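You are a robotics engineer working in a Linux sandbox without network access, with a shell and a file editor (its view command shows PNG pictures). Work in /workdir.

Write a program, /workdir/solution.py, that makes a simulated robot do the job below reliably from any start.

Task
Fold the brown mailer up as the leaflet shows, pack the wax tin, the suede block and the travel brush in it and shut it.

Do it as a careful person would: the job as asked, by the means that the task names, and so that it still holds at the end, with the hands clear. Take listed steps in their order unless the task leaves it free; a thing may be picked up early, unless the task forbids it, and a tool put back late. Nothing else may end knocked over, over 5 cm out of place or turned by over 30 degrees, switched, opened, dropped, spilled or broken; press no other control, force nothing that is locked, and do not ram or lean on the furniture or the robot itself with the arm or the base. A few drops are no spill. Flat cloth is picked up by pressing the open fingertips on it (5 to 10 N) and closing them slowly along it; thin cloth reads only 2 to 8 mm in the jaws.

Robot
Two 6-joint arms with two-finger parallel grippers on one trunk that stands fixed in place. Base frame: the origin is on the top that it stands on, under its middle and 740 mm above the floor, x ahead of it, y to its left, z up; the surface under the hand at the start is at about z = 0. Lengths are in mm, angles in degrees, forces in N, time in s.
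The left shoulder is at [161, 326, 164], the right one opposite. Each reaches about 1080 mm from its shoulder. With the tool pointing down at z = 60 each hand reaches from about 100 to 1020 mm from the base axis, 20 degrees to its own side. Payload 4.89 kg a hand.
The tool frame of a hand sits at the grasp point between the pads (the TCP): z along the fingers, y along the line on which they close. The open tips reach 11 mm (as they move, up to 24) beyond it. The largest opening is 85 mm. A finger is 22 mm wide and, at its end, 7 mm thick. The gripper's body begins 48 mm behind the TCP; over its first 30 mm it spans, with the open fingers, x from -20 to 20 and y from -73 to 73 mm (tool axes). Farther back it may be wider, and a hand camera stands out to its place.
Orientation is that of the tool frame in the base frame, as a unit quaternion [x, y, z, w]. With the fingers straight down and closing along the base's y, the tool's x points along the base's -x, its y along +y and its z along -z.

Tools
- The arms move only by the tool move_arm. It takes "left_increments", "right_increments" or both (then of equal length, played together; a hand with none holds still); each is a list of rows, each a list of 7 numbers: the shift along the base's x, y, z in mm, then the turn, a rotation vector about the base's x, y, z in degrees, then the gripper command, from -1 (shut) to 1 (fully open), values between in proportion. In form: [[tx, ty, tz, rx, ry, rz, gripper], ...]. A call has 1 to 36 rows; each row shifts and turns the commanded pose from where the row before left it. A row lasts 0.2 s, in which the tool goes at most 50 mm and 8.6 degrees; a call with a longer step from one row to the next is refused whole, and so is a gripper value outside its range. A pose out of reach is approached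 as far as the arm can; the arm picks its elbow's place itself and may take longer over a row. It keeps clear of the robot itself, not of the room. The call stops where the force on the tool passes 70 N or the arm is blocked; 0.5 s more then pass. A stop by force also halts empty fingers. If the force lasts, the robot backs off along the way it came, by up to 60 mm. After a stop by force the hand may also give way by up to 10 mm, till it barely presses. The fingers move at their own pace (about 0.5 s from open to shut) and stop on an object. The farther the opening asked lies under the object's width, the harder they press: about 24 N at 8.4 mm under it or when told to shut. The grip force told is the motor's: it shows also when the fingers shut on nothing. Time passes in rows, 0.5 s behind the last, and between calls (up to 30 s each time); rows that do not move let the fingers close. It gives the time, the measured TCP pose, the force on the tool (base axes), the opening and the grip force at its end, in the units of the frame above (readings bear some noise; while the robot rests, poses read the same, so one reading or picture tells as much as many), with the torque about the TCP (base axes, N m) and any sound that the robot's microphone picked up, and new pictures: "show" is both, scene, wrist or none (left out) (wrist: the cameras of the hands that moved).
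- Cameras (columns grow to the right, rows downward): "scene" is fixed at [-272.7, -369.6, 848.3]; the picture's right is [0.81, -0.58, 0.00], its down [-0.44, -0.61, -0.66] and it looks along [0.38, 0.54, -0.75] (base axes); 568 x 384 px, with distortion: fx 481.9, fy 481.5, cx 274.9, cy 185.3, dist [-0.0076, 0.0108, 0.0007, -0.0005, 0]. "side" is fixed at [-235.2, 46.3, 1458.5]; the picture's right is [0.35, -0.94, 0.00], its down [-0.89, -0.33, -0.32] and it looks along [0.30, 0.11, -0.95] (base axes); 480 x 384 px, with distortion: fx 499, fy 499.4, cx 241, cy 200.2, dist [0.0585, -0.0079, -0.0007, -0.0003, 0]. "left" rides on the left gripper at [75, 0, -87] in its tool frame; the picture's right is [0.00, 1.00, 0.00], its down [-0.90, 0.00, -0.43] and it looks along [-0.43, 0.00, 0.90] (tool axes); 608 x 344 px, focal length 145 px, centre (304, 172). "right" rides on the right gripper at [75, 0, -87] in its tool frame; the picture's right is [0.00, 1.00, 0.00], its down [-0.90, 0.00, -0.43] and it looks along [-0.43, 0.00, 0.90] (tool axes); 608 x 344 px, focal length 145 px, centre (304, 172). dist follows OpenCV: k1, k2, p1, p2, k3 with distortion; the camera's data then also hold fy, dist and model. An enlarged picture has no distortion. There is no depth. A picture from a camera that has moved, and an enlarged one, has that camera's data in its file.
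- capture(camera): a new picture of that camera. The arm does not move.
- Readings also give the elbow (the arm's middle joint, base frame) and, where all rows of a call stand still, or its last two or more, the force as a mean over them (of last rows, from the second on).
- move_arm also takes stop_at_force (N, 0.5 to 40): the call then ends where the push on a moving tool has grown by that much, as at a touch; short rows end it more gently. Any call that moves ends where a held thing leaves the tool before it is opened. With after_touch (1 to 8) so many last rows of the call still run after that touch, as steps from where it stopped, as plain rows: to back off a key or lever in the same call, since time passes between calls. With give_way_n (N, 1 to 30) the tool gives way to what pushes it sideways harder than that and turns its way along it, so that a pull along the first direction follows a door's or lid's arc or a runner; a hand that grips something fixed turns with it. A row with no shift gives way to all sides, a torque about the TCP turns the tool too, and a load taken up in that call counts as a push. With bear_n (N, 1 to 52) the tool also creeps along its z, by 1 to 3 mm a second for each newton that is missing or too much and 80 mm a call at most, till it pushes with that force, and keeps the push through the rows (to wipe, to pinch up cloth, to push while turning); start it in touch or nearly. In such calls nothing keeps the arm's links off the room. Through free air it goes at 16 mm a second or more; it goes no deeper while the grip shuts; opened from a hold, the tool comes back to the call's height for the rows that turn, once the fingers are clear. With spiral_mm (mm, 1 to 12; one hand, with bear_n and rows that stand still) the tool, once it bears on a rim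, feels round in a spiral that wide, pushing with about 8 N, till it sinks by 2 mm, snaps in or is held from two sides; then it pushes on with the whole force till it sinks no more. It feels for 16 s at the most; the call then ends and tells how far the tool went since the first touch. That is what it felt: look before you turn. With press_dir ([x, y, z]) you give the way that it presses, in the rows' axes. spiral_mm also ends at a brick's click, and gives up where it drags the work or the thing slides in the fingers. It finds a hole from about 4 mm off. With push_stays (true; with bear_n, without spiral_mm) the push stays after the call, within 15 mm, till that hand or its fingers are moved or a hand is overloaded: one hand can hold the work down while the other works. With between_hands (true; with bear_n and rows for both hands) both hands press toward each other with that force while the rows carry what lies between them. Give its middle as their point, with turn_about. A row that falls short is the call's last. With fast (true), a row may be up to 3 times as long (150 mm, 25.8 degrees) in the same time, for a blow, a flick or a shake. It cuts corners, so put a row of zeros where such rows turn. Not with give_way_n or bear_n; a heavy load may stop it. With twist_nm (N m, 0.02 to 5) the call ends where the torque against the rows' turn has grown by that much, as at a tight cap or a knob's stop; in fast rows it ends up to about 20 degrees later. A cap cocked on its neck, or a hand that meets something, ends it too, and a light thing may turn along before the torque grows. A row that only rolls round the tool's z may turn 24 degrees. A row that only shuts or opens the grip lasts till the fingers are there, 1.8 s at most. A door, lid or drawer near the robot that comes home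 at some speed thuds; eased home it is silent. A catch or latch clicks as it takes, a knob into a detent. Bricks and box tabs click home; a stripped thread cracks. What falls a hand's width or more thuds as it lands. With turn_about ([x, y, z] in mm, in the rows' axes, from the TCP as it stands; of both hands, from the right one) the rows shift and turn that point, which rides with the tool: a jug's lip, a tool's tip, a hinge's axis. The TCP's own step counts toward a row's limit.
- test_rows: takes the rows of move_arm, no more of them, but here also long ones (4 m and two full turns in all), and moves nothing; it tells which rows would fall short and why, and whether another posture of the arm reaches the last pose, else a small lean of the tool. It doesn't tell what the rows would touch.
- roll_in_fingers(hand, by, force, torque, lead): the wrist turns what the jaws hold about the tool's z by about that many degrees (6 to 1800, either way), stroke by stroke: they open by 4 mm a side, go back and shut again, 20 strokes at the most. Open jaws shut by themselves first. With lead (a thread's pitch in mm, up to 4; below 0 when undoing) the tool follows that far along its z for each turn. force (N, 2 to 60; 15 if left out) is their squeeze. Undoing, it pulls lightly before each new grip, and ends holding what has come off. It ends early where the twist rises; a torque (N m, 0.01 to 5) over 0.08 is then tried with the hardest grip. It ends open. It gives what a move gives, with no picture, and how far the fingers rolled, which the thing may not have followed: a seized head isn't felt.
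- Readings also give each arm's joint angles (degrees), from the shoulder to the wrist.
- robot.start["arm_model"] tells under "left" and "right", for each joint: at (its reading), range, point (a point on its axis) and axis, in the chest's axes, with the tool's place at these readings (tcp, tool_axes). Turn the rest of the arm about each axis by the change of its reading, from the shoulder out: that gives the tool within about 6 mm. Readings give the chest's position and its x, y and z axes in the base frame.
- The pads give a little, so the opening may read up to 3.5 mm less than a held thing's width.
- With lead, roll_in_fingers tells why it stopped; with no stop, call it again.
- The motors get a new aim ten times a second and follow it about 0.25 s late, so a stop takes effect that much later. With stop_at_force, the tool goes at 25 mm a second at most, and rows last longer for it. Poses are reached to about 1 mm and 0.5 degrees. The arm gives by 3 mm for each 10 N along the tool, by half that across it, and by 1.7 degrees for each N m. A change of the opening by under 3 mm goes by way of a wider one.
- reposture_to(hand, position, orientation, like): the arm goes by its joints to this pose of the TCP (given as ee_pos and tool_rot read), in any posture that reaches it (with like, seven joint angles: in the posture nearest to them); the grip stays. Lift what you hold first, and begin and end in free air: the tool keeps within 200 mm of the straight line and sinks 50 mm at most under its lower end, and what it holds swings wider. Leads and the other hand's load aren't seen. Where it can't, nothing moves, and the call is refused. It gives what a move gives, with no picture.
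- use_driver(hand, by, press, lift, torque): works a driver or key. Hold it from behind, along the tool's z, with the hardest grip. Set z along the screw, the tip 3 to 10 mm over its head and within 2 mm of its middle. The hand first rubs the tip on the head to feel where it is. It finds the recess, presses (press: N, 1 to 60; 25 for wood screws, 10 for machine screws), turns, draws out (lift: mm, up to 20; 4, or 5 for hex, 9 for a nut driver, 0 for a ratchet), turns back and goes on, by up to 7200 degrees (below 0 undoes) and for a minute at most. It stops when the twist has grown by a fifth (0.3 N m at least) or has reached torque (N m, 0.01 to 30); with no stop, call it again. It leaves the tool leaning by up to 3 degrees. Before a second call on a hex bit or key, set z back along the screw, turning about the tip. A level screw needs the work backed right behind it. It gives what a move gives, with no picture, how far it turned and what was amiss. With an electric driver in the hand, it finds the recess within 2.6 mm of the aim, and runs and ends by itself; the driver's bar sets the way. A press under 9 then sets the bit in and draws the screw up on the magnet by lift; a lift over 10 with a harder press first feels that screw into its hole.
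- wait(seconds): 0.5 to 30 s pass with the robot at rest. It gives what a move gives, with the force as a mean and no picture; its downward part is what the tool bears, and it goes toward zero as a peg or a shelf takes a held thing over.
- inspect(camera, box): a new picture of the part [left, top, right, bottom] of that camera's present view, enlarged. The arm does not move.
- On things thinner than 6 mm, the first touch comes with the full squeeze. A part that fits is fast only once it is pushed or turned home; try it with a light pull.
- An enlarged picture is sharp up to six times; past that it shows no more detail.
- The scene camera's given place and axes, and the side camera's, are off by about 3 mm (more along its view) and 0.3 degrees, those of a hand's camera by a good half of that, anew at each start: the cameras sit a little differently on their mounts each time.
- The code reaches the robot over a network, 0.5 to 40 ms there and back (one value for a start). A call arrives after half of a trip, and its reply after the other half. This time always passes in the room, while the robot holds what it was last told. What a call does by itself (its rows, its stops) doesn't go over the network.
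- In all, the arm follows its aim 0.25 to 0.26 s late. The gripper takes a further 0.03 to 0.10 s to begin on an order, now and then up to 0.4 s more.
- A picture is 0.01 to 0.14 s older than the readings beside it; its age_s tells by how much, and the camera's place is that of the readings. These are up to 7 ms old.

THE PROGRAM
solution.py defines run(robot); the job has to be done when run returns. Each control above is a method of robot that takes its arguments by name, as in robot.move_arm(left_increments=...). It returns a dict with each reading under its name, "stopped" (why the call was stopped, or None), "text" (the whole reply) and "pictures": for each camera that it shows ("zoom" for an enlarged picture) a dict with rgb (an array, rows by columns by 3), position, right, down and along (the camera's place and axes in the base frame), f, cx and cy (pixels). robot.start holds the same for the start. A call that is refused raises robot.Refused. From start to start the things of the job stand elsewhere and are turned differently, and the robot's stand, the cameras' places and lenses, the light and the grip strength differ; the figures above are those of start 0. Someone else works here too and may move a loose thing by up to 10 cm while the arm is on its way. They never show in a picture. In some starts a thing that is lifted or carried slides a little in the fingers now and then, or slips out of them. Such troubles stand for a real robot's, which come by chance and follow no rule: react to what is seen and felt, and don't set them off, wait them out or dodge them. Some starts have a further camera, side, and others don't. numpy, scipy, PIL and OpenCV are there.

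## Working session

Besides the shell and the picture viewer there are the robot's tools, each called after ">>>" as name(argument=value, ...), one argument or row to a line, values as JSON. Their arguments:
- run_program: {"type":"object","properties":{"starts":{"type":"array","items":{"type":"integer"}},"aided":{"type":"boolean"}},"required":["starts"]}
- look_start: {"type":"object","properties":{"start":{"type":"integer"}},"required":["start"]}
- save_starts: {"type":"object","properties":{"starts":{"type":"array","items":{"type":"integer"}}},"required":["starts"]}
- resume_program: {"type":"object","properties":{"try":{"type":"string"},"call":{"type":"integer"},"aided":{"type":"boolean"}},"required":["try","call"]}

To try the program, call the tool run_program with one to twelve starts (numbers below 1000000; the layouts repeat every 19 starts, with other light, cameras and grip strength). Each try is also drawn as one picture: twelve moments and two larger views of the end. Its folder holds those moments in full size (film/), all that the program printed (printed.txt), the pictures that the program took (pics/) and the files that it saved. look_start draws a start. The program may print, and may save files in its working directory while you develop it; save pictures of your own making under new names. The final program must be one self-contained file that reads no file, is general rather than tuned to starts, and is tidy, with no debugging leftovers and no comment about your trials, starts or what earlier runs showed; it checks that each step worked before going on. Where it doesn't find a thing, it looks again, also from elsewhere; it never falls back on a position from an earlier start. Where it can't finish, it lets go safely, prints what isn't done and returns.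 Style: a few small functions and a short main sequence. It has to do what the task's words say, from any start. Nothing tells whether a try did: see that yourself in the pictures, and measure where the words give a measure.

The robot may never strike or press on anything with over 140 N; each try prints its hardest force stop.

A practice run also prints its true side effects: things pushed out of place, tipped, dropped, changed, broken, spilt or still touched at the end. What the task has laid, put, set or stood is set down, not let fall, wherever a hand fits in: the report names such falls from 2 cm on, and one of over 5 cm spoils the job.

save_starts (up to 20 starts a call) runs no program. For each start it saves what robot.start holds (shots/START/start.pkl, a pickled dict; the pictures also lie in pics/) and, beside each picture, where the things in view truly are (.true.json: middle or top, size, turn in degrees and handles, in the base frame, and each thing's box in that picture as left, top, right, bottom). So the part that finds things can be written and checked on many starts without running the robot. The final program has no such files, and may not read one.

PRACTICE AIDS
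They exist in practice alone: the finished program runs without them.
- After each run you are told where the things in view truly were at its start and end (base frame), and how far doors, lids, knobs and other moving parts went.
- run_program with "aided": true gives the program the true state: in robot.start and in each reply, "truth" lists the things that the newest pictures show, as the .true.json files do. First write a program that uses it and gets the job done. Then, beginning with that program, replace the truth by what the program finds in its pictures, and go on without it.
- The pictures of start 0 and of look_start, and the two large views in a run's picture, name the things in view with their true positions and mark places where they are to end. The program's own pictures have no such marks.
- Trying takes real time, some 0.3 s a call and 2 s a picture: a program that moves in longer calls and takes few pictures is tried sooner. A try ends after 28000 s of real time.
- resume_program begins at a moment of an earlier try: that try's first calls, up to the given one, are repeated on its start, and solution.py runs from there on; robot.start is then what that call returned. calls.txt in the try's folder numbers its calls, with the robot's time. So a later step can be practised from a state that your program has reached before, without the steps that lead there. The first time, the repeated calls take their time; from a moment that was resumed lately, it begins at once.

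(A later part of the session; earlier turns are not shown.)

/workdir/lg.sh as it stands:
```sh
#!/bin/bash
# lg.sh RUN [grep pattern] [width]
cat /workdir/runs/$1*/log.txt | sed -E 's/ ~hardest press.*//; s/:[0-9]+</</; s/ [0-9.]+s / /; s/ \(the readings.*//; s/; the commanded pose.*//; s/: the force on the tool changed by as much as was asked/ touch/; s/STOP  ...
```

>>> run_program(
  starts=[131,117,132,135,138,141,147,149,142,145],
  aided=true,
)

```text
start 131: the program ran to its end; ended at 329 s after 176 calls; force stops 0; side effects: none; picture: runs/040_start131/film.png
truly, at the start (base frame, mm): brown mailer middle [170.0, -51.0, 1.0], turned -98.0 degrees; wax tin middle [170.0, -331.0, 9.0], turned -122.0 degrees; brown mailer inside top [174.0, -51.0, 2.0], turned -98.0 degrees; suede block middle [19.0, 195.0, 8.0], turned 42.0 degrees; travel brush middle [317.0, -308.0, 11.0], turned 89.0 degrees; brown mailer tuck flap middle [401.0, -85.0, 1.0], turned to -0.0 degrees (shut 90.0, open 0.0); brown mailer left lid wing middle [342.0, 25.0, 1.0], turned to 0.0 degrees (shut 90.0, open 0.0); brown mailer lid middle [326.0, -74.0, 1.0], turned to -0.0 degrees (shut 90.0, open 0.0); brown mailer left back ear middle [262.0, 41.0, 1.0], turned to 0.0 degrees (shut 90.0, open 0.0); brown mailer back wall middle [249.0, -62.0, 1.0], turned to -0.0 degrees (shut 90.0, open 0.0); brown mailer right lid wing middle [312.0, -173.0, 1.0], turned to 0.0 degrees (shut 90.0, open 0.0); brown mailer right back ear middle [232.0, -166.0, 1.0], turned to 0.0 degrees (shut 90.0, open 0.0); brown mailer left outer wall middle [187.0, 65.0, 1.0], turned to -0.0 degrees (shut 90.0, open 0.0); brown mailer left wall top middle [192.0, 98.0, 1.0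], turned to -0.0 degrees (shut 90.0, open 0.0); brown mailer left inner wall middle [197.0, 130.0, 1.0], turned to -0.0 degrees (shut 90.0, open 0.0); brown mailer right outer wall middle [153.0, -167.0, 1.0], turned to -0.0 degrees (shut 90.0, open 0.0)
truly, at the end (base frame, mm): brown mailer middle [244.0, -14.0, 1.0], turned -86.0 degrees; wax tin middle [421.0, -240.0, 9.0], turned 147.0 degrees; brown mailer inside top [248.0, -14.0, 2.0], turned -86.0 degrees; suede block middle [19.0, 195.0, 8.0], turned 42.0 degrees; travel brush middle [317.0, -308.0, 11.0], turned 89.0 degrees; brown mailer left lid wing middle [364.0, 96.0, 70.0], turned to 0.2 degrees (shut 90.0, open 0.0); brown mailer right lid wing middle [379.0, -105.0, 70.0], turned to 0.4 degrees (shut 90.0, open 0.0); brown mailer tuck flap middle [407.0, -2.0, 136.0], turned to 5.6 degrees (shut 90.0, open 0.0); brown mailer right back ear middle [321.0, -110.0, 24.0], turned to 29.8 degrees (shut 90.0, open 0.0); brown mailer left back ear middle [311.0, 96.0, 14.0], turned to 0.2 degrees (shut 90.0, open 0.0); brown mailer lid middle [371.0, -5.0, 70.0], turned to 33.3 degrees (shut 90.0, open 0.0); brown mailer right front ear middle [216.0, -98.0, 34.0], turned to 93.1 degrees (shut 90.0, open 0.0); brown mailer right wall top middle [255.0, -164.0, 1.0], turned to 0.1 degrees (shut 90.0, open 0.0); brown mailer right inner wall middle [257.0, -196.0, 1.0], turned to 0.0 degrees (shut 90.0, open 0.0); brown mailer right outer wall middle [253.0, -131.0, 1.0], turned to 0.0 degrees (shut 90.0, open 0.0); brown mailer left inner wall middle [231.0, 169.0, 1.0], turned to -0.0 degrees (shut 90.0, open 0.0)
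truly, parts that move: brown mailer tuck flap turns from 90 (shut) to 0 (open) degrees: -0 at the start, -38.8 to 58.1 on the way, 5.6 at the end; brown mailer left lid wing turns from 90 (shut) to 0 (open) degrees: 0 at the start, 0 to 0.2 on the way, 0.2 at the end; brown mailer lid turns from 90 (shut) to 0 (open) degrees: -0 at the start, -1.5 to 69.1 on the way, 33.3 at the end; brown mailer left back ear turns from 90 (shut) to 0 (open) degrees: 0 at the start, 0 to 0.2 on the way, 0.2 at the end; brown mailer back wall turns from 90 (shut) to 0 (open) degrees: -0 at the start, -0.1 to 101.7 on the way, 26.7 at the end; brown mailer right lid wing turns from 90 (shut) to 0 (open) degrees: 0 at the start, 0 to 0.4 on the way, 0.4 at the end; brown mailer right back ear turns from 90 (shut) to 0 (open) degrees: 0 at the start, 0 to 29.8 on the way, 29.8 at the end; brown mailer left outer wall turns from 90 (shut) to 0 (open) degrees: -0 at the start, -0 to 0.2 on the way, 0.1 at the end
Not finished: the right back ear crease stands at 21 instead of 90 degrees

start 117: the program ran to its end; ended at 589 s after 298 calls; force stops 0; side effects: none; picture: runs/040_start117/film.png
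truly, at the start (base frame, mm): brown mailer middle [203.0, 14.0, 1.0], turned -86.0 degrees; brown mailer inside top [207.0, 14.0, 2.0], turned -86.0 degrees; suede block middle [81.0, 182.0, 8.0], turned 167.0 degrees; travel brush middle [217.0, -138.0, 13.0], turned 168.0 degrees; brown mailer tuck flap middle [436.0, 29.0, 1.0], turned to -0.0 degrees (shut 90.0, open 0.0); brown mailer left lid wing middle [354.0, 125.0, 1.0], turned to 0.0 degrees (shut 90.0, open 0.0); brown mailer lid middle [361.0, 24.0, 1.0], turned to -0.0 degrees (shut 90.0, open 0.0); mailer leaflet middle [514.0, 441.0, 133.0], turned -81.0 degrees; brown mailer right lid wing middle [368.0, -76.0, 1.0], turned to 0.0 degrees (shut 90.0, open 0.0); brown mailer left back ear middle [274.0, 123.0, 1.0], turned to 0.0 degrees (shut 90.0, open 0.0); brown mailer back wall middle [283.0, 19.0, 1.0], turned to -0.0 degrees (shut 90.0, open 0.0); brown mailer right inner wall middle [215.0, -169.0, 1.0], turned to 0.0 degrees (shut 90.0, open 0.0); brown mailer right back ear middle [288.0, -85.0, 1.0], turned to 0.0 degrees (shut 90.0, open 0.0)
truly, at the end (base frame, mm): brown mailer middle [248.0, -16.0, 1.0], turned -87.0 degrees; brown mailer inside top [252.0, -16.0, 2.0], turned -87.0 degrees; suede block middle [281.0, -31.0, 10.0], turned -87.0 degrees; travel brush middle [252.0, 17.0, 13.0], turned -177.0 degrees; brown mailer left wall top middle [244.0, 67.0, 63.0], turned to 85.1 degrees (shut 90.0, open 0.0); brown mailer right wall top middle [251.0, -100.0, 63.0], turned to 83.9 degrees (shut 90.0, open 0.0); brown mailer left back ear middle [272.0, 68.0, 31.0], turned to 89.4 degrees (shut 90.0, open 0.0); brown mailer right back ear middle [280.0, -99.0, 31.0],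 turned to 89.4 degrees (shut 90.0, open 0.0); brown mailer left lid wing middle [247.0, 60.0, 39.0], turned to 92.4 degrees (shut 90.0, open 0.0); brown mailer right lid wing middle [254.0, -93.0, 39.0], turned to 92.6 degrees (shut 90.0, open 0.0); brown mailer left outer wall middle [244.0, 70.0, 32.0], turned to 89.6 degrees (shut 90.0, open 0.0); brown mailer left inner wall middle [244.0, 64.0, 33.0], turned to 94.2 degrees (shut 90.0, open 0.0); brown mailer right outer wall middle [251.0, -102.0, 32.0], turned to 89.6 degrees (shut 90.0, open 0.0); brown mailer right inner wall middle [251.0, -97.0, 33.0], turned to 95.4 degrees (shut 90.0, open 0.0); brown mailer left front ear middle [216.0, 66.0, 31.0], turned to 89.4 degrees (shut 90.0, open 0.0); brown mailer right front ear middle [223.0, -101.0, 31.0], turned to 89.4 degrees (shut 90.0, open 0.0)
truly, parts that move: brown mailer tuck flap turns from 90 (shut) to 0 (open) degrees: -0 at the start, -0 to 106.4 on the way, 86.8 at the end; brown mailer left lid wing turns from 90 (shut) to 0 (open) degrees: 0 at the start, 0 to 172 on the way, 92.4 at the end; brown mailer lid turns from 90 (shut) to 0 (open) degrees: -0 at the start, -75 to 92.8 on the way, 92.5 at the end; brown mailer right lid wing turns from 90 (shut) to 0 (open) degrees: 0 at the start, 0 to 172 on the way, 92.6 at the end; brown mailer left back ear turns from 90 (shut) to 0 (open) degrees: 0 at the start, -27.7 to 148.9 on the way, 89.4 at the end; brown mailer back wall turns from 90 (shut) to 0 (open) degrees: -0 at the start, -0.1 to 149.7 on the way, 88.4 at the end; brown mailer right inner wall turns from 90 (shut) to 0 (open) degrees: 0 at the start, 0 to 124.8 on the way, 95.4 at the end; brown mailer right back ear turns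 from 90 (shut) to 0 (open) degrees: 0 at the start, -27.7 to 150 on the way, 89.4 at the end
The mailer is folded, packed and shut.

start 132: the program ran to its end; ended at 690 s after 359 calls; force stops 1, the hardest at 75 N; side effects: none; picture: runs/040_start132/film.png
truly, at the start (base frame, mm): brown mailer middle [163.0, 87.0, 1.0], turned -98.0 degrees; wax tin middle [214.0, -307.0, 9.0], turned 135.0 degrees; brown mailer inside top [167.0, 87.0, 2.0], turned -98.0 degrees; suede block middle [220.0, 367.0, 8.0], turned -56.0 degrees; travel brush middle [356.0, -197.0, 11.0], turned -60.0 degrees; mailer leaflet middle [459.0, 447.0, 133.0], turned -94.0 degrees; brown mailer tuck flap middle [394.0, 55.0, 1.0], turned to -0.0 degrees (shut 90.0, open 0.0); brown mailer right lid wing middle [306.0, -34.0, 1.0], turned to 0.0 degrees (shut 90.0, open 0.0); brown mailer lid middle [320.0, 65.0, 1.0], turned to -0.0 degrees (shut 90.0, open 0.0); brown mailer left lid wing middle [334.0, 165.0, 1.0], turned to 0.0 degrees (shut 90.0, open 0.0); brown mailer right back ear middle [226.0, -27.0, 1.0], turned to 0.0 degrees (shut 90.0, open 0.0); brown mailer left back ear middle [255.0, 180.0, 1.0], turned to 0.0 degrees (shut 90.0, open 0.0); brown mailer back wall middle [242.0, 76.0, 1.0], turned to -0.0 degrees (shut 90.0, open 0.0)
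truly, at the end (base frame, mm): brown mailer middle [248.0, -23.0, 1.0], turned -87.0 degrees; wax tin middle [236.0, -51.0, 11.0], turned 0.0 degrees; brown mailer inside top [252.0, -23.0, 2.0], turned -87.0 degrees; suede block middle [280.0, -36.0, 10.0], turned -88.0 degrees; travel brush middle [249.0, 7.0, 13.0], turned 3.0 degrees; brown mailer left wall top middle [244.0, 61.0, 63.0], turned to 87.5 degrees (shut 90.0, open 0.0); brown mailer right wall top middle [252.0, -107.0, 63.0], turned to 85.4 degrees (shut 90.0, open 0.0); brown mailer left back ear middle [273.0, 62.0, 31.0], turned to 89.4 degrees (shut 90.0, open 0.0); brown mailer left lid wing middle [249.0, 53.0, 39.0], turned to 92.9 degrees (shut 90.0, open 0.0); brown mailer right back ear middle [281.0, -105.0, 31.0], turned to 89.4 degrees (shut 90.0, open 0.0); brown mailer left outer wall middle [243.0, 63.0, 32.0], turned to 89.5 degrees (shut 90.0, open 0.0); brown mailer right lid wing middle [256.0, -99.0, 39.0], turned to 92.4 degrees (shut 90.0, open 0.0); brown mailer left inner wall middle [244.0, 58.0, 33.0], turned to 91.8 degrees (shut 90.0, open 0.0); brown mailer right outer wall middle [252.0, -109.0, 32.0], turned to 89.5 degrees (shut 90.0, open 0.0); brown mailer right inner wall middle [252.0, -104.0, 33.0], turned to 93.9 degrees (shut 90.0, open 0.0); brown mailer left front ear middle [215.0, 59.0, 31.0], turned to 89.4 degrees (shut 90.0, open 0.0)
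truly, parts that move: brown mailer tuck flap turns from 90 (shut) to 0 (open) degrees: -0 at the start, -0 to 107.5 on the way, 84.7 at the end; brown mailer right lid wing turns from 90 (shut) to 0 (open) degrees: 0 at the start, 0 to 172 on the way, 92.4 at the end; brown mailer lid turns from 90 (shut) to 0 (open) degrees: -0 at the start, -72.1 to 95.4 on the way, 94.5 at the end; brown mailer left lid wing turns from 90 (shut) to 0 (open) degrees: 0 at the start, 0 to 172 on the way, 92.9 at the end; brown mailer right back ear turns from 90 (shut) to 0 (open) degrees: 0 at the start, -22 to 149.1 on the way, 89.4 at the end; brown mailer left back ear turns from 90 (shut) to 0 (open) degrees: 0 at the start, -22 to 147.9 on the way, 89.4 at the end; brown mailer back wall turns from 90 (shut) to 0 (open) degrees: -0 at the start, -0.1 to 147.2 on the way, 86.9 at the end; brown mailer left outer wall turns from 90 (shut) to 0 (open) degrees: -0 at the start, -0 to 90 on the way, 89.5 at the end
The mailer is folded, packed and shut.

start 135: the program ran to its end; ended at 608 s after 295 calls; force stops 0; side effects: none; picture: runs/040_start135/film.png
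truly, at the start (base frame, mm): brown mailer middle [178.0, -49.0, 1.0], turned -85.0 degrees; wax tin middle [40.0, -263.0, 9.0], turned -80.0 degrees; brown mailer inside top [182.0, -48.0, 2.0], turned -85.0 degrees; suede block middle [199.0, 252.0, 8.0], turned -19.0 degrees; travel brush middle [308.0, -275.0, 11.0], turned 135.0 degrees; brown mailer tuck flap middle [410.0, -28.0, 1.0], turned to -0.0 degrees (shut 90.0, open 0.0); brown mailer left lid wing middle [327.0, 65.0, 1.0], turned to 0.0 degrees (shut 90.0, open 0.0); brown mailer lid middle [336.0, -35.0, 1.0], turned to -0.0 degrees (shut 90.0, open 0.0); brown mailer right lid wing middle [345.0, -135.0, 1.0], turned to 0.0 degrees (shut 90.0, open 0.0); brown mailer right inner wall middle [194.0, -231.0, 1.0], turned to -0.0 degrees (shut 90.0, open 0.0); brown mailer right back ear middle [265.0, -146.0, 1.0], turned to 0.0 degrees (shut 90.0, open 0.0); brown mailer right wall top middle [191.0, -199.0, 1.0], turned to -0.0 degrees (shut 90.0, open 0.0); brown mailer left back ear middle [247.0, 62.0, 1.0], turned to 0.0 degrees (shut 90.0, open 0.0); brown mailer back wall middle [258.0, -42.0, 1.0], turned to -0.0 degrees (shut 90.0, open 0.0)
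truly, at the end (base frame, mm): brown mailer middle [255.0, -14.0, 1.0], turned -89.0 degrees; wax tin middle [241.0, -49.0, 11.0], turned 52.0 degrees; brown mailer inside top [259.0, -14.0, 2.0], turned -89.0 degrees; suede block middle [286.0, -29.0, 10.0], turned -89.0 degrees; travel brush middle [262.0, 17.0, 13.0], turned 1.0 degrees; brown mailer left wall top middle [253.0, 69.0, 63.0], turned to 85.2 degrees (shut 90.0, open 0.0); brown mailer right wall top middle [256.0, -98.0, 63.0], turned to 84.2 degrees (shut 90.0, open 0.0); brown mailer left back ear middle [281.0, 70.0, 30.0], turned to 89.4 degrees (shut 90.0, open 0.0); brown mailer left lid wing middle [254.0, 62.0, 40.0], turned to 92.3 degrees (shut 90.0, open 0.0); brown mailer right back ear middle [284.0, -97.0, 30.0], turned to 89.4 degrees (shut 90.0, open 0.0); brown mailer right lid wing middle [257.0, -91.0, 40.0], turned to 92.8 degrees (shut 90.0, open 0.0); brown mailer left outer wall middle [253.0, 72.0, 32.0], turned to 89.6 degrees (shut 90.0, open 0.0); brown mailer left inner wall middle [253.0, 66.0, 33.0], turned to 94.1 degrees (shut 90.0, open 0.0); brown mailer right outer wall middle [256.0, -100.0, 32.0], turned to 89.6 degrees (shut 90.0, open 0.0); brown mailer right inner wall middle [256.0, -95.0, 33.0], turned to 95.1 degrees (shut 90.0, open 0.0); brown mailer left front ear middle [225.0, 69.0, 31.0], turned to 89.4 degrees (shut 90.0, open 0.0)
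truly, parts that move: brown mailer tuck flap turns from 90 (shut) to 0 (open) degrees: -0 at the start, -0 to 112.7 on the way, 89.2 at the end; brown mailer left lid wing turns from 90 (shut) to 0 (open) degrees: 0 at the start, 0 to 172 on the way, 92.3 at the end; brown mailer lid turns from 90 (shut) to 0 (open) degrees: -0 at the start, -75.6 to 90.4 on the way, 90.1 at the end; brown mailer right lid wing turns from 90 (shut) to 0 (open) degrees: 0 at the start, 0 to 172 on the way, 92.8 at the end; brown mailer right inner wall turns from 90 (shut) to 0 (open) degrees: -0 at the start, -0.4 to 125.2 on the way, 95.1 at the end; brown mailer right back ear turns from 90 (shut) to 0 (open) degrees: 0 at the start, -27.7 to 147.1 on the way, 89.4 at the end; brown mailer right wall top turns from 90 (shut) to 0 (open) degrees: -0 at the start, -0 to 88 on the way, 84.2 at the end; brown mailer left back ear turns from 90 (shut) to 0 (open) degrees: 0 at the start, -27.7 to 147.9 on the way, 89.4 at the end
The mailer is folded, packed and shut.

start 138: the program ran to its end; ended at 586 s after 294 calls; force stops 0; side effects: none; picture: runs/040_start138/film.png
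truly, at the start (base frame, mm): brown mailer middle [108.0, 169.0, 1.0], turned -99.0 degrees; wax tin middle [139.0, -119.0, 9.0], turned 87.0 degrees; brown mailer inside top [112.0, 168.0, 2.0], turned -99.0 degrees; suede block middle [280.0, 325.0, 8.0], turned 92.0 degrees; travel brush middle [302.0, -36.0, 11.0], turned -74.0 degrees; mailer leaflet middle [477.0, 597.0, 133.0], turned -73.0 degrees; brown mailer tuck flap middle [338.0, 131.0, 1.0], turned to -0.0 degrees (shut 90.0, open 0.0); brown mailer right lid wing middle [248.0, 44.0, 1.0], turned to 0.0 degrees (shut 90.0, open 0.0); brown mailer lid middle [264.0, 143.0, 1.0], turned to -0.0 degrees (shut 90.0, open 0.0); brown mailer left lid wing middle [281.0, 242.0, 1.0], turned to 0.0 degrees (shut 90.0, open 0.0); brown mailer right back ear middle [168.0, 53.0, 1.0], turned to 0.0 degrees (shut 90.0, open 0.0); brown mailer back wall middle [187.0, 156.0, 1.0], turned to -0.0 degrees (shut 90.0, open 0.0)
truly, at the end (base frame, mm): brown mailer middle [251.0, -18.0, 1.0], turned -87.0 degrees; wax tin middle [241.0, -46.0, 11.0], turned -2.0 degrees; brown mailer inside top [255.0, -17.0, 2.0], turned -87.0 degrees; suede block middle [282.0, -33.0, 10.0], turned 94.0 degrees; travel brush middle [252.0, 14.0, 13.0], turned -178.0 degrees; brown mailer left wall top middle [247.0, 66.0, 63.0], turned to 85.1 degrees (shut 90.0, open 0.0); brown mailer right wall top middle [256.0, -101.0, 63.0], turned to 83.7 degrees (shut 90.0, open 0.0); brown mailer left back ear middle [275.0, 67.0, 31.0], turned to 89.4 degrees (shut 90.0, open 0.0); brown mailer left lid wing middle [250.0, 59.0, 38.0], turned to 92.6 degrees (shut 90.0, open 0.0); brown mailer right back ear middle [284.0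, -99.0, 31.0], turned to 89.4 degrees (shut 90.0, open 0.0); brown mailer left outer wall middle [247.0, 68.0, 32.0], turned to 89.6 degrees (shut 90.0, open 0.0); brown mailer right lid wing middle [259.0, -93.0, 38.0], turned to 93.2 degrees (shut 90.0, open 0.0); brown mailer left inner wall middle [247.0, 63.0, 33.0], turned to 94.3 degrees (shut 90.0, open 0.0); brown mailer right outer wall middle [256.0, -103.0, 32.0], turned to 89.6 degrees (shut 90.0, open 0.0); brown mailer right inner wall middle [256.0, -98.0, 33.0], turned to 95.6 degrees (shut 90.0, open 0.0); brown mailer lid middle [254.0, -17.0, 61.0], turned to 93.5 degrees (shut 90.0, open 0.0)
truly, parts that move: brown mailer tuck flap turns from 90 (shut) to 0 (open) degrees: -0 at the start, -0 to 110.3 on the way, 85.8 at the end; brown mailer right lid wing turns from 90 (shut) to 0 (open) degrees: 0 at the start, 0 to 172 on the way, 93.2 at the end; brown mailer lid turns from 90 (shut) to 0 (open) degrees: -0 at the start, -75.1 to 93.6 on the way, 93.5 at the end; brown mailer left lid wing turns from 90 (shut) to 0 (open) degrees: 0 at the start, 0 to 172 on the way, 92.6 at the end; brown mailer right back ear turns from 90 (shut) to 0 (open) degrees: 0 at the start, -27.7 to 145.2 on the way, 89.4 at the end; brown mailer back wall turns from 90 (shut) to 0 (open) degrees: -0 at the start, -0.1 to 149.6 on the way, 88.5 at the end; brown mailer left back ear turns from 90 (shut) to 0 (open) degrees: 0 at the start, -27.7 to 145.2 on the way, 89.4 at the end; brown mailer left outer wall turns from 90 (shut) to 0 (open) degrees: -0 at the start, -0.1 to 90.4 on the way, 89.6 at the end
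The mailer is folded, packed and shut.

start 141: the program ran to its end; ended at 730 s after 483 calls; force stops 0; side effects: none; picture: runs/040_start141/film.png
truly, at the start (base frame, mm): brown mailer middle [98.0, -184.0, 1.0], turned -65.0 degrees; wax tin middle [195.0, -340.0, 11.0], turned -7.0 degrees; brown mailer inside top [101.0, -182.0, 2.0], turned -65.0 degrees; suede block middle [241.0, 96.0, 8.0], turned 160.0 degrees; travel brush middle [358.0, -335.0, 11.0], turned 175.0 degrees; mailer leaflet middle [521.0, 217.0, 133.0], turned -77.0 degrees; brown mailer tuck flap middle [310.0, -87.0, 1.0], turned to -0.0 degrees (shut 90.0, open 0.0); brown mailer lid middle [241.0, -118.0, 1.0], turned to -0.0 degrees (shut 90.0, open 0.0); brown mailer right lid wing middle [284.0, -209.0, 1.0], turned to 0.0 degrees (shut 90.0, open 0.0); brown mailer left lid wing middle [200.0, -26.0, 1.0], turned to 0.0 degrees (shut 90.0, open 0.0); brown mailer back wall middle [170.0, -151.0, 1.0], turned to 0.0 degrees (shut 90.0, open 0.0); brown mailer right back ear middle [212.0, -246.0, 1.0], turned to 0.0 degrees (shut 90.0, open 0.0); brown mailer left back ear middle [125.0, -56.0, 1.0], turned to 0.0 degrees (shut 90.0, open 0.0)
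truly, at the end (base frame, mm): brown mailer middle [235.0, -27.0, 1.0], turned -87.0 degrees; wax tin middle [222.0, -44.0, 11.0], turned 147.0 degrees; brown mailer inside top [239.0, -27.0, 2.0], turned -87.0 degrees; suede block middle [268.0, -41.0, 10.0], turned -87.0 degrees; travel brush middle [358.0, -335.0, 11.0], turned 175.0 degrees; mailer leaflet middle [521.0, 217.0, 133.0], turned -77.0 degrees; brown mailer right lid wing middle [331.0, -122.0, 96.0], turned to 0.2 degrees (shut 90.0, open 0.0); brown mailer left lid wing middle [321.0, 78.0, 96.0], turned to 0.3 degrees (shut 90.0, open 0.0); brown mailer right inner wall middle [245.0, -209.0, 2.0], turned to 0.1 degrees (shut 90.0, open 0.0)
truly, parts that move: brown mailer tuck flap turns from 90 (shut) to 0 (open) degrees: -0 at the start, -0 to 59.1 on the way, 40.8 at the end; brown mailer lid turns from 90 (shut) to 0 (open) degrees: -0 at the start, -74.1 to 4 on the way, -37 at the end; brown mailer right lid wing turns from 90 (shut) to 0 (open) degrees: 0 at the start, 0 to 0.3 on the way, 0.2 at the end; brown mailer left lid wing turns from 90 (shut) to 0 (open) degrees: 0 at the start, 0 to 0.4 on the way, 0.3 at the end; brown mailer back wall turns from 90 (shut) to 0 (open) degrees: 0 at the start, -0.1 to 149.5 on the way, 82.1 at the end; brown mailer right back ear turns from 90 (shut) to 0 (open) degrees: 0 at the start, -27.7 to 143.2 on the way, 85.3 at the end; brown mailer left back ear turns from 90 (shut) to 0 (open) degrees: 0 at the start, -27.7 to 143 on the way, 89.4 at the end; brown mailer right outer wall turns from 90 (shut) to 0 (open) degrees: -0 at the start, -0 to 0.5 on the way, 0.1 at the end
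Not finished: the travel brush could not be moved

start 147: the program ran to its end; ended at 661 s after 343 calls; force stops 0; side effects: none; picture: runs/040_start147/film.png
truly, at the start (base frame, mm): brown mailer middle [154.0, -6.0, 1.0], turned 109.0 degrees; wax tin middle [117.0, 281.0, 9.0], turned -142.0 degrees; brown mailer inside top [150.0, -7.0, 2.0], turned 109.0 degrees; suede block middle [189.0, -296.0, 8.0], turned 42.0 degrees; travel brush middle [212.0, 389.0, 11.0], turned 12.0 degrees
truly, at the end (base frame, mm): brown mailer middle [244.0, -17.0, 1.0], turned -91.0 degrees; wax tin middle [230.0, -36.0, 11.0], turned 53.0 degrees; brown mailer inside top [248.0, -18.0, 2.0], turned -91.0 degrees; suede block middle [270.0, -31.0, 10.0], turned -91.0 degrees; travel brush middle [246.0, 17.0, 13.0], turned 0.0 degrees; brown mailer right wall top middle [242.0, -101.0, 63.0], turned to 83.9 degrees (shut 90.0, open 0.0); brown mailer left wall top middle [246.0, 66.0, 63.0], turned to 87.2 degrees (shut 90.0, open 0.0); brown mailer right back ear middle [270.0, -102.0, 31.0], turned to 89.4 degrees (shut 90.0, open 0.0); brown mailer left back ear middle [274.0, 66.0, 31.0], turned to 89.4 degrees (shut 90.0, open 0.0); brown mailer right lid wing middle [245.0, -94.0, 39.0], turned to 92.7 degrees (shut 90.0, open 0.0); brown mailer left lid wing middle [248.0, 59.0, 39.0], turned to 92.8 degrees (shut 90.0, open 0.0); brown mailer right outer wall middle [242.0, -103.0, 32.0], turned to 89.6 degrees (shut 90.0, open 0.0); brown mailer left outer wall middle [246.0, 69.0, 32.0], turned to 89.6 degrees (shut 90.0, open 0.0); brown mailer right inner wall middle [242.0, -98.0, 33.0], turned to 95.4 degrees (shut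 90.0, open 0.0); brown mailer left inner wall middle [246.0, 63.0, 33.0], turned to 92.2 degrees (shut 90.0, open 0.0); brown mailer right front ear middle [214.0, -101.0, 31.0], turned to 89.4 degrees (shut 90.0, open 0.0)
truly, parts that move: brown mailer left front ear turns from 90 (shut) to 0 (open) degrees: -0 at the start, -27.7 to 90.3 on the way, 89.4 at the end; brown mailer left inner wall turns from 90 (shut) to 0 (open) degrees: -0 at the start, -0 to 125.1 on the way, 92.2 at the end; brown mailer left wall top turns from 90 (shut) to 0 (open) degrees: -0 at the start, -0 to 89.4 on the way, 87.2 at the end; brown mailer right front ear turns from 90 (shut) to 0 (open) degrees: -0 at the start, -27.7 to 93.8 on the way, 89.4 at the end; brown mailer left outer wall turns from 90 (shut) to 0 (open) degrees: -0 at the start, -0 to 90.4 on the way, 89.6 at the end; brown mailer front wall turns from 90 (shut) to 0 (open) degrees: 0 at the start, 0 to 149.8 on the way, 88.2 at the end; brown mailer left back ear turns from 90 (shut) to 0 (open) degrees: 0 at the start, -27.7 to 147 on the way, 89.4 at the end; brown mailer right outer wall turns from 90 (shut) to 0 (open) degrees: -0 at the start, -0 to 90.4 on the way, 89.6 at the end
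The mailer is folded, packed and shut.

start 149: the program ran to its end; ended at 148 s after 99 calls; force stops 8, the hardest at 70 N; side effects: none; picture: runs/040_start149/film.png
truly, at the start (base frame, mm): brown mailer middle [39.0, -176.0, 1.0], turned 107.0 degrees; wax tin middle [5.0, 141.0, 9.0], turned 75.0 degrees; brown mailer inside top [35.0, -177.0, 2.0], turned 107.0 degrees; suede block middle [179.0, -364.0, 8.0], turned -18.0 degrees; travel brush middle [118.0, 247.0, 11.0], turned -10.0 degrees; brown mailer front wall middle [115.0, -153.0, 1.0], turned to 0.0 degrees (shut 90.0, open 0.0); brown mailer left front ear middle [143.0, -254.0, 1.0], turned to -0.0 degrees (shut 90.0, open 0.0)
truly, at the end (base frame, mm): brown mailer middle [81.0, -151.0, 1.0], turned 106.0 degrees; wax tin middle [198.0, 323.0, 9.0], turned -150.0 degrees; brown mailer inside top [78.0, -152.0, 2.0], turned 106.0 degrees; suede block middle [200.0, -679.0, 8.0], turned 135.0 degrees; travel brush middle [201.0, 439.0, 11.0], turned -45.0 degrees; brown mailer front wall middle [158.0, -130.0, 1.0], turned to 0.1 degrees (shut 90.0, open 0.0); brown mailer right front ear middle [128.0, -29.0, 1.0], turned to 0.8 degrees (shut 90.0, open 0.0); brown mailer right outer wall middle [49.0, -39.0, 1.0], turned to 0.1 degrees (shut 90.0, open 0.0); brown mailer right wall top middle [40.0, -7.0, 1.0], turned to -0.1 degrees (shut 90.0, open 0.0); brown mailer back wall middle [5.0, -173.0, 1.0], turned to -0.0 degrees (shut 90.0, open 0.0); brown mailer left front ear middle [185.0, -231.0, 2.0], turned to 1.4 degrees (shut 90.0, open 0.0); brown mailer right back ear middle [-22.0, -72.0, 1.0], turned to 0.4 degrees (shut 90.0, open 0.0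); brown mailer right inner wall middle [32.0, 25.0, 1.0], turned to -0.1 degrees (shut 90.0, open 0.0); brown mailer left outer wall middle [113.0, -264.0, 1.0], turned to 0.1 degrees (shut 90.0, open 0.0); brown mailer left back ear middle [35.0, -273.0, 1.0], turned to 0.5 degrees (shut 90.0, open 0.0); brown mailer left wall top middle [123.0, -296.0, 1.0], turned to -0.1 degrees (shut 90.0, open 0.0)
truly, parts that move: brown mailer front wall turns from 90 (shut) to 0 (open) degrees: 0 at the start, 0 to 0.9 on the way, 0.1 at the end; brown mailer left front ear turns from 90 (shut) to 0 (open) degrees: -0 at the start, -0 to 1.4 on the way, 1.4 at the end; brown mailer right front ear turns from 90 (shut) to 0 (open) degrees: -0 at the start, -0 to 0.8 on the way, 0.8 at the end; brown mailer left outer wall turns from 90 (shut) to 0 (open) degrees: -0 at the start, -0 to 0.3 on the way, 0.1 at the end; brown mailer left wall top turns from 90 (shut) to 0 (open) degrees: -0 at the start, -0.1 to -0 on the way, -0.1 at the end; brown mailer left inner wall turns from 90 (shut) to 0 (open) degrees: -0 at the start, -0 to -0 on the way, -0 at the end; brown mailer right outer wall turns from 90 (shut) to 0 (open) degrees: -0 at the start, -0 to 0.5 on the way, 0.1 at the end; brown mailer right inner wall turns from 90 (shut) to 0 (open) degrees: -0 at the start, -0.1 to -0 on the way, -0.1 at the end
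Not finished: the blank could not be brought to the work spot

start 142: the program ran to its end; ended at 486 s after 271 calls; force stops 0; side effects: none; picture: runs/040_start142/film.png
truly, at the start (base frame, mm): brown mailer middle [154.0, -21.0, 1.0], turned -60.0 degrees; wax tin middle [171.0, -174.0, 11.0], turned 70.0 degrees; brown mailer inside top [157.0, -19.0, 2.0], turned -60.0 degrees; suede block middle [160.0, 335.0, 8.0], turned -14.0 degrees; travel brush middle [172.0, -293.0, 11.0], turned 63.0 degrees; brown mailer tuck flap middle [355.0, 97.0, 1.0], turned to -0.0 degrees (shut 90.0, open 0.0); brown mailer right lid wing middle [341.0, -27.0, 1.0], turned to 0.0 degrees (shut 90.0, open 0.0); brown mailer lid middle [290.0, 59.0, 1.0], turned to -0.0 degrees (shut 90.0, open 0.0); mailer leaflet middle [487.0, 422.0, 133.0], turned -104.0 degrees; brown mailer left lid wing middle [239.0, 146.0, 1.0], turned to 0.0 degrees (shut 90.0, open 0.0); brown mailer right back ear middle [274.0, -72.0, 1.0], turned to 0.0 degrees (shut 90.0, open 0.0); brown mailer back wall middle [222.0, 19.0, 1.0], turned to -0.0 degrees (shut 90.0, open 0.0); brown mailer left back ear middle [168.0, 109.0, 1.0], turned to 0.0 degrees (shut 90.0, open 0.0)
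truly, at the end (base frame, mm): brown mailer middle [250.0, -19.0, 1.0], turned -84.0 degrees; wax tin middle [237.0, -38.0, 11.0], turned 164.0 degrees; brown mailer inside top [254.0, -19.0, 2.0], turned -84.0 degrees; suede block middle [160.0, 335.0, 8.0], turned -14.0 degrees; travel brush middle [439.0, -239.0, 11.0], turned -90.0 degrees; brown mailer right lid wing middle [350.0, -110.0, 96.0], turned to 0.3 degrees (shut 90.0, open 0.0); brown mailer tuck flap middle [377.0, -7.0, 156.0], turned to 38.9 degrees (shut 90.0, open 0.0); brown mailer right wall top middle [258.0, -103.0, 63.0], turned to 88.6 degrees (shut 90.0, open 0.0); brown mailer left lid wing middle [330.0, 90.0, 96.0], turned to 0.2 degrees (shut 90.0, open 0.0); brown mailer left wall top middle [241.0, 64.0, 63.0], turned to 87.4 degrees (shut 90.0, open 0.0); brown mailer right back ear middle [289.0, -99.0, 33.0], turned to 89.4 degrees (shut 90.0, open 0.0); brown mailer lid middle [340.0, -10.0, 96.0], turned to -38.7 degrees (shut 90.0, open 0.0); brown mailer right outer wall middle [259.0, -105.0, 32.0], turned to 89.5 degrees (shut 90.0, open 0.0); brown mailer left outer wall middle [241.0, 66.0, 32.0], turned to 89.5 degrees (shut 90.0, open 0.0); brown mailer left front ear middle [213.0, 61.0, 31.0], turned to 89.4 degrees (shut 90.0, open 0.0); brown mailer right inner wall middle [258.0, -100.0, 33.0], turned to 90.7 degrees (shut 90.0, open 0.0)
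truly, parts that move: brown mailer tuck flap turns from 90 (shut) to 0 (open) degrees: -0 at the start, -0 to 60.2 on the way, 38.9 at the end; brown mailer right lid wing turns from 90 (shut) to 0 (open) degrees: 0 at the start, 0 to 0.4 on the way, 0.3 at the end; brown mailer lid turns from 90 (shut) to 0 (open) degrees: -0 at the start, -77.5 to 4.3 on the way, -38.7 at the end; brown mailer left lid wing turns from 90 (shut) to 0 (open) degrees: 0 at the start, 0 to 0.2 on the way, 0.2 at the end; brown mailer right back ear turns from 90 (shut) to 0 (open) degrees: 0 at the start, -27.7 to 148.4 on the way, 89.4 at the end; brown mailer back wall turns from 90 (shut) to 0 (open) degrees: -0 at the start, -0.1 to 150.1 on the way, 82.9 at the end; brown mailer left back ear turns from 90 (shut) to 0 (open) degrees: 0 at the start, -27.7 to 147.1 on the way, 89.4 at the end; brown mailer right inner wall turns from 90 (shut) to 0 (open) degrees: 0 at the start, 0 to 124.5 on the way, 90.7 at the end
Not finished: the suede block could not be moved

start 145: the program ran to its end; ended at 624 s after 302 calls; force stops 0; side effects: none; picture: runs/040_start145/film.png
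truly, at the start (base frame, mm): brown mailer middle [184.0, 44.0, 1.0], turned -92.0 degrees; wax tin middle [62.0, -213.0, 9.0], turned 104.0 degrees; brown mailer inside top [188.0, 44.0, 2.0], turned -92.0 degrees; suede block middle [199.0, 245.0, 10.0], turned 164.0 degrees; travel brush middle [187.0, -145.0, 13.0], turned 49.0 degrees; brown mailer tuck flap middle [417.0, 36.0, 1.0], turned to -0.0 degrees (shut 90.0, open 0.0); brown mailer left lid wing middle [345.0, 139.0, 1.0], turned to 0.0 degrees (shut 90.0, open 0.0); mailer leaflet middle [445.0, 458.0, 133.0], turned -94.0 degrees; brown mailer lid middle [342.0, 38.0, 1.0], turned to -0.0 degrees (shut 90.0, open 0.0); brown mailer left back ear middle [265.0, 146.0, 1.0], turned to 0.0 degrees (shut 90.0, open 0.0); brown mailer right lid wing middle [339.0, -62.0, 1.0], turned to 0.0 degrees (shut 90.0, open 0.0); brown mailer back wall middle [263.0, 41.0, 1.0], turned to -0.0 degrees (shut 90.0, open 0.0); brown mailer right back ear middle [258.0, -63.0, 1.0], turned to 0.0 degrees (shut 90.0, open 0.0); brown mailer left wall top middle [189.0, 194.0, 1.0], turned to -0.0 degrees (shut 90.0, open 0.0); brown mailer left outer wall middle [188.0, 161.0, 1.0], turned to -0.0 degrees (shut 90.0, open 0.0); brown mailer left inner wall middle [190.0, 226.0, 1.0], turned to -0.0 degrees (shut 90.0, open 0.0)
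truly, at the end (base frame, mm): brown mailer middle [252.0, -11.0, 1.0], turned -84.0 degrees; wax tin middle [235.0, -35.0, 11.0], turned -90.0 degrees; suede block middle [282.0, -21.0, 10.0], turned 97.0 degrees; brown mailer left wall top middle [243.0, 72.0, 63.0], turned to 88.3 degrees (shut 90.0, open 0.0); brown mailer right wall top middle [261.0, -94.0, 63.0], turned to 83.7 degrees (shut 90.0, open 0.0); brown mailer left back ear middle [270.0, 75.0, 30.0], turned to 89.4 degrees (shut 90.0, open 0.0); brown mailer left lid wing middle [244.0, 65.0, 39.0], turned to 93.4 degrees (shut 90.0, open 0.0); brown mailer right lid wing middle [261.0, -87.0, 39.0], turned to 92.4 degrees (shut 90.0, open 0.0); brown mailer left outer wall middle [242.0, 74.0, 32.0], turned to 89.6 degrees (shut 90.0, open 0.0); brown mailer left inner wall middle [243.0, 69.0, 33.0], turned to 91.0 degrees (shut 90.0, open 0.0); brown mailer right outer wall middle [262.0, -97.0, 32.0], turned to 89.6 degrees (shut 90.0, open 0.0); brown mailer right inner wall middle [261.0, -91.0, 33.0], turned to 95.6 degrees (shut 90.0, open 0.0); brown mailer right front ear middle [234.0, -97.0, 30.0], turned to 89.4 degrees (shut 90.0, open 0.0); brown mailer lid middle [253.0, -11.0, 62.0], turned to 90.8 degrees (shut 90.0, open 0.0); brown mailer back wall middle [300.0, -6.0, 32.0], turned to 90.4 degrees (shut 90.0, open 0.0); brown mailer front wall middle [203.0, -16.0, 32.0], turned to 89.4 degrees (shut 90.0, open 0.0)
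truly, parts that move: brown mailer tuck flap turns from 90 (shut) to 0 (open) degrees: -0 at the start, -0 to 109.2 on the way, 88.8 at the end; brown mailer left lid wing turns from 90 (shut) to 0 (open) degrees: 0 at the start, 0 to 172 on the way, 93.4 at the end; brown mailer lid turns from 90 (shut) to 0 (open) degrees: -0 at the start, -75.2 to 90.8 on the way, 90.8 at the end; brown mailer left back ear turns from 90 (shut) to 0 (open) degrees: 0 at the start, -27.7 to 147.5 on the way, 89.4 at the end; brown mailer right lid wing turns from 90 (shut) to 0 (open) degrees: 0 at the start, 0 to 172 on the way, 92.4 at the end; brown mailer back wall turns from 90 (shut) to 0 (open) degrees: -0 at the start, -0.1 to 149.6 on the way, 90.4 at the end; brown mailer right back ear turns from 90 (shut) to 0 (open) degrees: 0 at the start, -27.7 to 149.2 on the way, 89.4 at the end; brown mailer left wall top turns from 90 (shut) to 0 (open) degrees: -0 at the start, -0.1 to 90 on the way, 88.3 at the end
The mailer is folded, packed and shut.
```

```bash
cd /workdir && ./lg.sh 040_start131 '.' 190 | sed -n '/grab_flap/,$p' | head -48 | tail -32
```

```text
108   c50 grab_flap<fetch_blank lF[-2 -3 30] R[30 242 60] o33.9
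110   c51 close_on<grab_flap lF[-1 -3 30] R[31 219 23] o1.9
111   c52 grab_flap<fetch_blank L[27 134 45]
116   c53 stand_by<grab_flap L[-324 123 280]
116   c54 drag<fetch_blank R[16 231 24] o1.9
117   c55 drag<fetch_blank R[3 242 24] o1.9
118   c56 drag<fetch_blank R[-10 253 24] o1.9
119   c57 drag<fetch_blank R[-23 264 23] o1.9
119   c58 drag<fetch_blank R[-35 275 23] o1.9
120   c59 drag<fetch_blank R[-48 285 24] o1.9
120 SEE drag<fetch_blank p60 [240 -15 -90] 344/387 err[ 0.7 -0.  -0.2]
124   c62 fold_back_wall<fold L[-1 -25 50]
124 SEE fold_back_wall<fold p63 [240 -14 -90] 304/325 err[-0.5  0.3 -0.1]
125   c65 press<fold_back_wall L[-1 -25 11]
127   c66 press<fold_back_wall L[1 -24 4] e[0.8 -0.2 10.4] lF[-6 -2 30]
128   c67 bear<press L[1 -24 4] e[0.9 -0.2 13.1] lF[-7 -2 38]
135   c68 fold_back_wall<fold lF[-6 0 40] R[33 -13 179] rF[6 2 -4] o1.9
140   c69 fold_back_wall<fold lF[-5 0 37] R[30 220 56] o1.9
140   c70 pull_taut<fold_back_wall lF[-6 0 36] R[30 220 57] rF[-1 -7 -1] o1.9
148   c71 fold_back_wall<fold lF[-4 -1 37] R[32 21 151] rF[5 0 2] o1.9
153   c72 fold_back_wall<fold lF[-6 -1 36] R[32 21 151] rF[5 1 1] o1.9
155   c73 fold_back_wall<fold lF[-6 0 36] R[31 110 165] rF[1 -1 -3] o1.9
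157   c74 fold_back_wall<fold lF[-4 -1 36] R[121 0 189]
158   c75 fold_back_wall<fold L[0 -24 17]
158 SEE fold<fold_tray p76 [240 -14 -89] 201/245 err[ 0.3 -0.1  0. ] back=71(37) lid=-24(33) tuck=33 Lbe=-8(0) Rbe=-27(0)
160   c78 let_go<fold R[120 -1 189]
161   c79 let_go<fold L[-13 -36 60]
162   c80 let_go<fold L[-13 -36 129]
169   c81 overview<look_over L[-172 80 214] R[148 77 214]
169 SEE look_over<fold p82 [239 -15 -89] 346/392 err[ 0.7 -0.6  0. ] back=73 lid=-27(33) tuck=35(6) Lbe=-15(0) Rbe=-18(0)
171   c84 fold_front_wall<fold L[-31 20 84]
172   c85 press<fold_front_wall L[-30 28 8]
```

```bash
cd /workdir && ./lg.sh 040_start142 '.' 170 | sed -n '/suede block/,$p' | tail -12; echo; ./lg.sh 040_start141 '.' 170 | tail -10;  ./lg.sh 040_start141 'SEE fold<|SEE fold_side|LOOK|SEARCH|FAIL' 170 | tail -32 | head -22; echo; ./lg.sh 040_start149 '.' 150 | sed -n '/slide_blank/,$p' | head -24
```

```text
476   c263 let_go<transfer L[-354 -52 191]
479   c264 pick<transfer L[-354 -52 191] e[2.7 -1.5 121.9] ~left hand out of reach, approached as far as the arm can: row 2 (row 2: the arm would meet the robot's body; s
479 FAILED pick<transfer out of reach
480   c265 let_go<transfer R[241 72 280]
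480   c266 let_go<transfer L[-354 -52 191]
483   c267 pick<transfer L[-354 -52 191] e[2.7 -1.5 121.9] ~left hand out of reach, approached as far as the arm can: row 2 (row 2: the arm would meet the robot's body; s
483 FAILED pick<transfer out of reach
484   c268 let_go<transfer R[241 72 280]
484   c269 let_go<transfer L[-354 -52 191]
485   c270 let_go<run R[241 72 280]
486   c271 let_go<run L[-354 -52 191]
486 END cpu 49

717   c468 pick<transfer R[309 101 77] e[-1. -3.5 3.8]
717 LOOK relocate<pick p469 travel brush None sc[0.15, 0.2, 0.0, 0.0]
721   c470 overview<search L[-176 43 303] e[-1.7 -0.9 2.6] R[126 27 306] e[0.5 -1.2 5.5]
723   c473 overview<search L[-350 140 311] R[308 105 314] e[-1.5 -3.9 3.6]
725   c476 overview<search L[-132 110 334] e[-2. -1.1 3.8] R[87 98 333] e[-1.9 -2.1 3.3]
728   c479 overview<search L[-449 184 333] e[-1.8 -3.6 2.8] R[413 141 334] e[0.8 -3. 3.8]
728 SEARCH relocate<pick p481 travel brush [ 355. -330.  170.] sc[0.11, 0.21] err[-3.  5. -5.] z11
729   c482 let_go<run L[-449 184 333] e[-1.7 -3.5 2.9]
730   c483 let_go<run R[412 141 334] e[0.6 -2.8 3.8]
730 END cpu 63
332 SEE fold<fold_tray p172 [233 -26 -86] 122/130 err[ 0.  -0.6 -0.1] Lfe=90(95) Lbe=90(86)
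352 SEE fold<fold_tray p177 [235 -25 -85] 122/135 err[-1.8 -0.2  0.1] front=91(88) back=83(82) lid=-35(-37)
388 SEE fold_side<fold p203 [238 -23 -84] 144/162 err[-1.7  1.9  0.7] Rw=98 Rr=85 Ri=94
418 FAILED press_tabs<fold_side a side wall's tabs did not click home
469 SEE fold_side<fold p270 [233 -28 -87] 174/217 err[ 1.2 -0.1 -0.2] Lw=49 Lr=85(35) Li=94(70) Rw=90(0) Rr=85(1)
469 SEE fold<fold_tray p272 [234 -27 -87] 192/216 err[ 0.7  0.2 -0.3] Lw=50 Lr=85(35) Li=94(70) Rw=90(0) Rr=85(1)
504 SEE fold_side<fold p295 [235 -27 -87] 197/220 err[ 0.7 -0.   0.1] Lw=97 Lr=85(75) Li=94(104) Rw=90(0) Rr=85(1)
515 SEE fold<fold_tray p307 [236 -25 -87] 203/232 err[-2.   0.4  0. ] Lw=92(90) Lr=85(86) Li=94(94)
523 LOOK relocate<pick p312 wax tin [ 441.  -234.5    0. ] sc[0.96, 0.89] err[ 2.  -0.5  0. ] z9
540 LOOK set_down<transfer p319 wax tin [223.8 -44.3   0. ] sc[0.74, 0.74] err[ 1.8 -0.3  0. ] z11
547 LOOK relocate<pick p323 suede block [321.  261.  134.5] sc[1.2, 1.44] err[ 0.  -1.   0.5] z8
564 LOOK set_down<transfer p330 suede block [267.4 -40.2  96. ] sc[1.04, 1.26] err[-0.6  0.8  3. ] z10
571 LOOK relocate<pick p334 travel brush None sc[0.1, 0.14, 0.0, 0.0]
582 SEARCH relocate<pick p346 travel brush [ 355. -330.  170.] sc[0.12, 0.19] err[-3.  5. -5.] z11
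587 LOOK relocate<pick p349 travel brush None sc[0.12, 0.17, 0.0, 0.0]
598 SEARCH relocate<pick p361 travel brush [ 355. -330.  170.] sc[0.11, 0.19] err[-3.  5. -5.] z11
603 LOOK relocate<pick p364 travel brush None sc[0.14, 0.18, 0.0, 0.0]
614 SEARCH relocate<pick p376 travel brush [ 355. -330.  170.] sc[0.12, 0.18] err[-3.  5. -5.] z11
619 LOOK relocate<pick p379 travel brush None sc[0.13, 0.17, 0.0, 0.0]
631 SEARCH relocate<pick p391 travel brush [ 355. -330.  170.] sc[0.12, 0.17] err[-3.  5. -5.] z11
636 LOOK relocate<pick p394 travel brush None sc[0.13, 0.17, 0.0, 0.0]
647 SEARCH relocate<pick p406 travel brush [ 355. -330.  170.] sc[0.11, 0.2] err[-3.  5. -5.] z11

85   c40 stand_by<slide_blank L[322 -413 281]
92   c41 slide_blank<turn_blank R[15 -77 91]
95   c42 slide_blank<turn_blank R[24 -31 6]
96   c43 slide_blank<turn_blank R[33 -50 2] e[-28. 84.1 -89.5] STOP row 7 (right hand): the force on the tool passed its limit at 70 N
96 FAILED slide_blank<turn_blank stopped in row 7 (right hand): the force on the tool passed its limit at 70 N
97   c44 let_go<fetch_blank L[322 -413 281] rF[1 0 3]
98   c45 let_go<fetch_blank R[33 -49 47]
99   c46 let_go<fetch_blank R[35 -48 132] e[2.6 1.8 1.8]
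99 SEE fetch_blank<fold_back_wall p47 [46 -172 106] 164/208 err[ 0.2 -2.1 -0. ] front=5(0)
101   c49 slide_blank<turn_blank R[25 -27 9] e[-0.4 2.7 1.7]
103   c50 slide_blank<turn_blank R[31 -48 2] e[-31.4 85.7 -89.8] rF[0 0 4] STOP row 8 (right hand): the force on the tool passed its limit at 70 N
103 FAILED slide_blank<turn_blank stopped in row 8 (right hand): the force on the tool passed its limit at 70 N
104   c51 let_go<fetch_blank L[323 -402 281] rF[0 -1 6]
105   c52 let_go<fetch_blank R[31 -47 46]
106   c53 let_go<fetch_blank R[27 -45 131] e[-4.6 2.7 0.7]
106 SEE fetch_blank<fold_back_wall p54 [54 -167 106] 164/205 err[ 0.8 -1.7 -0.1] front=5(0)
108   c56 slide_blank<turn_blank R[25 -31 7]
110   c57 slide_blank<turn_blank R[32 -45 2] e[-31.1 87.7 -89.5] STOP row 7 (right hand): the force on the tool passed its limit at 70 N
110 FAILED slide_blank<turn_blank stopped in row 7 (right hand): the force on the tool passed its limit at 70 N
111   c58 let_go<fetch_blank L[321 -392 281]
112   c59 let_go<fetch_blank R[32 -49 47] e[-0.6 -3.3 0.1]
113   c60 let_go<fetch_blank R[31 -46 130]
113 SEE fetch_blank<fold_back_wall p61 [59 -166 106] 178/215 err[ 1.1 -2.1 -0.2] front=6(0)
115   c63 slide_blank<turn_blank R[24 -29 9]
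```

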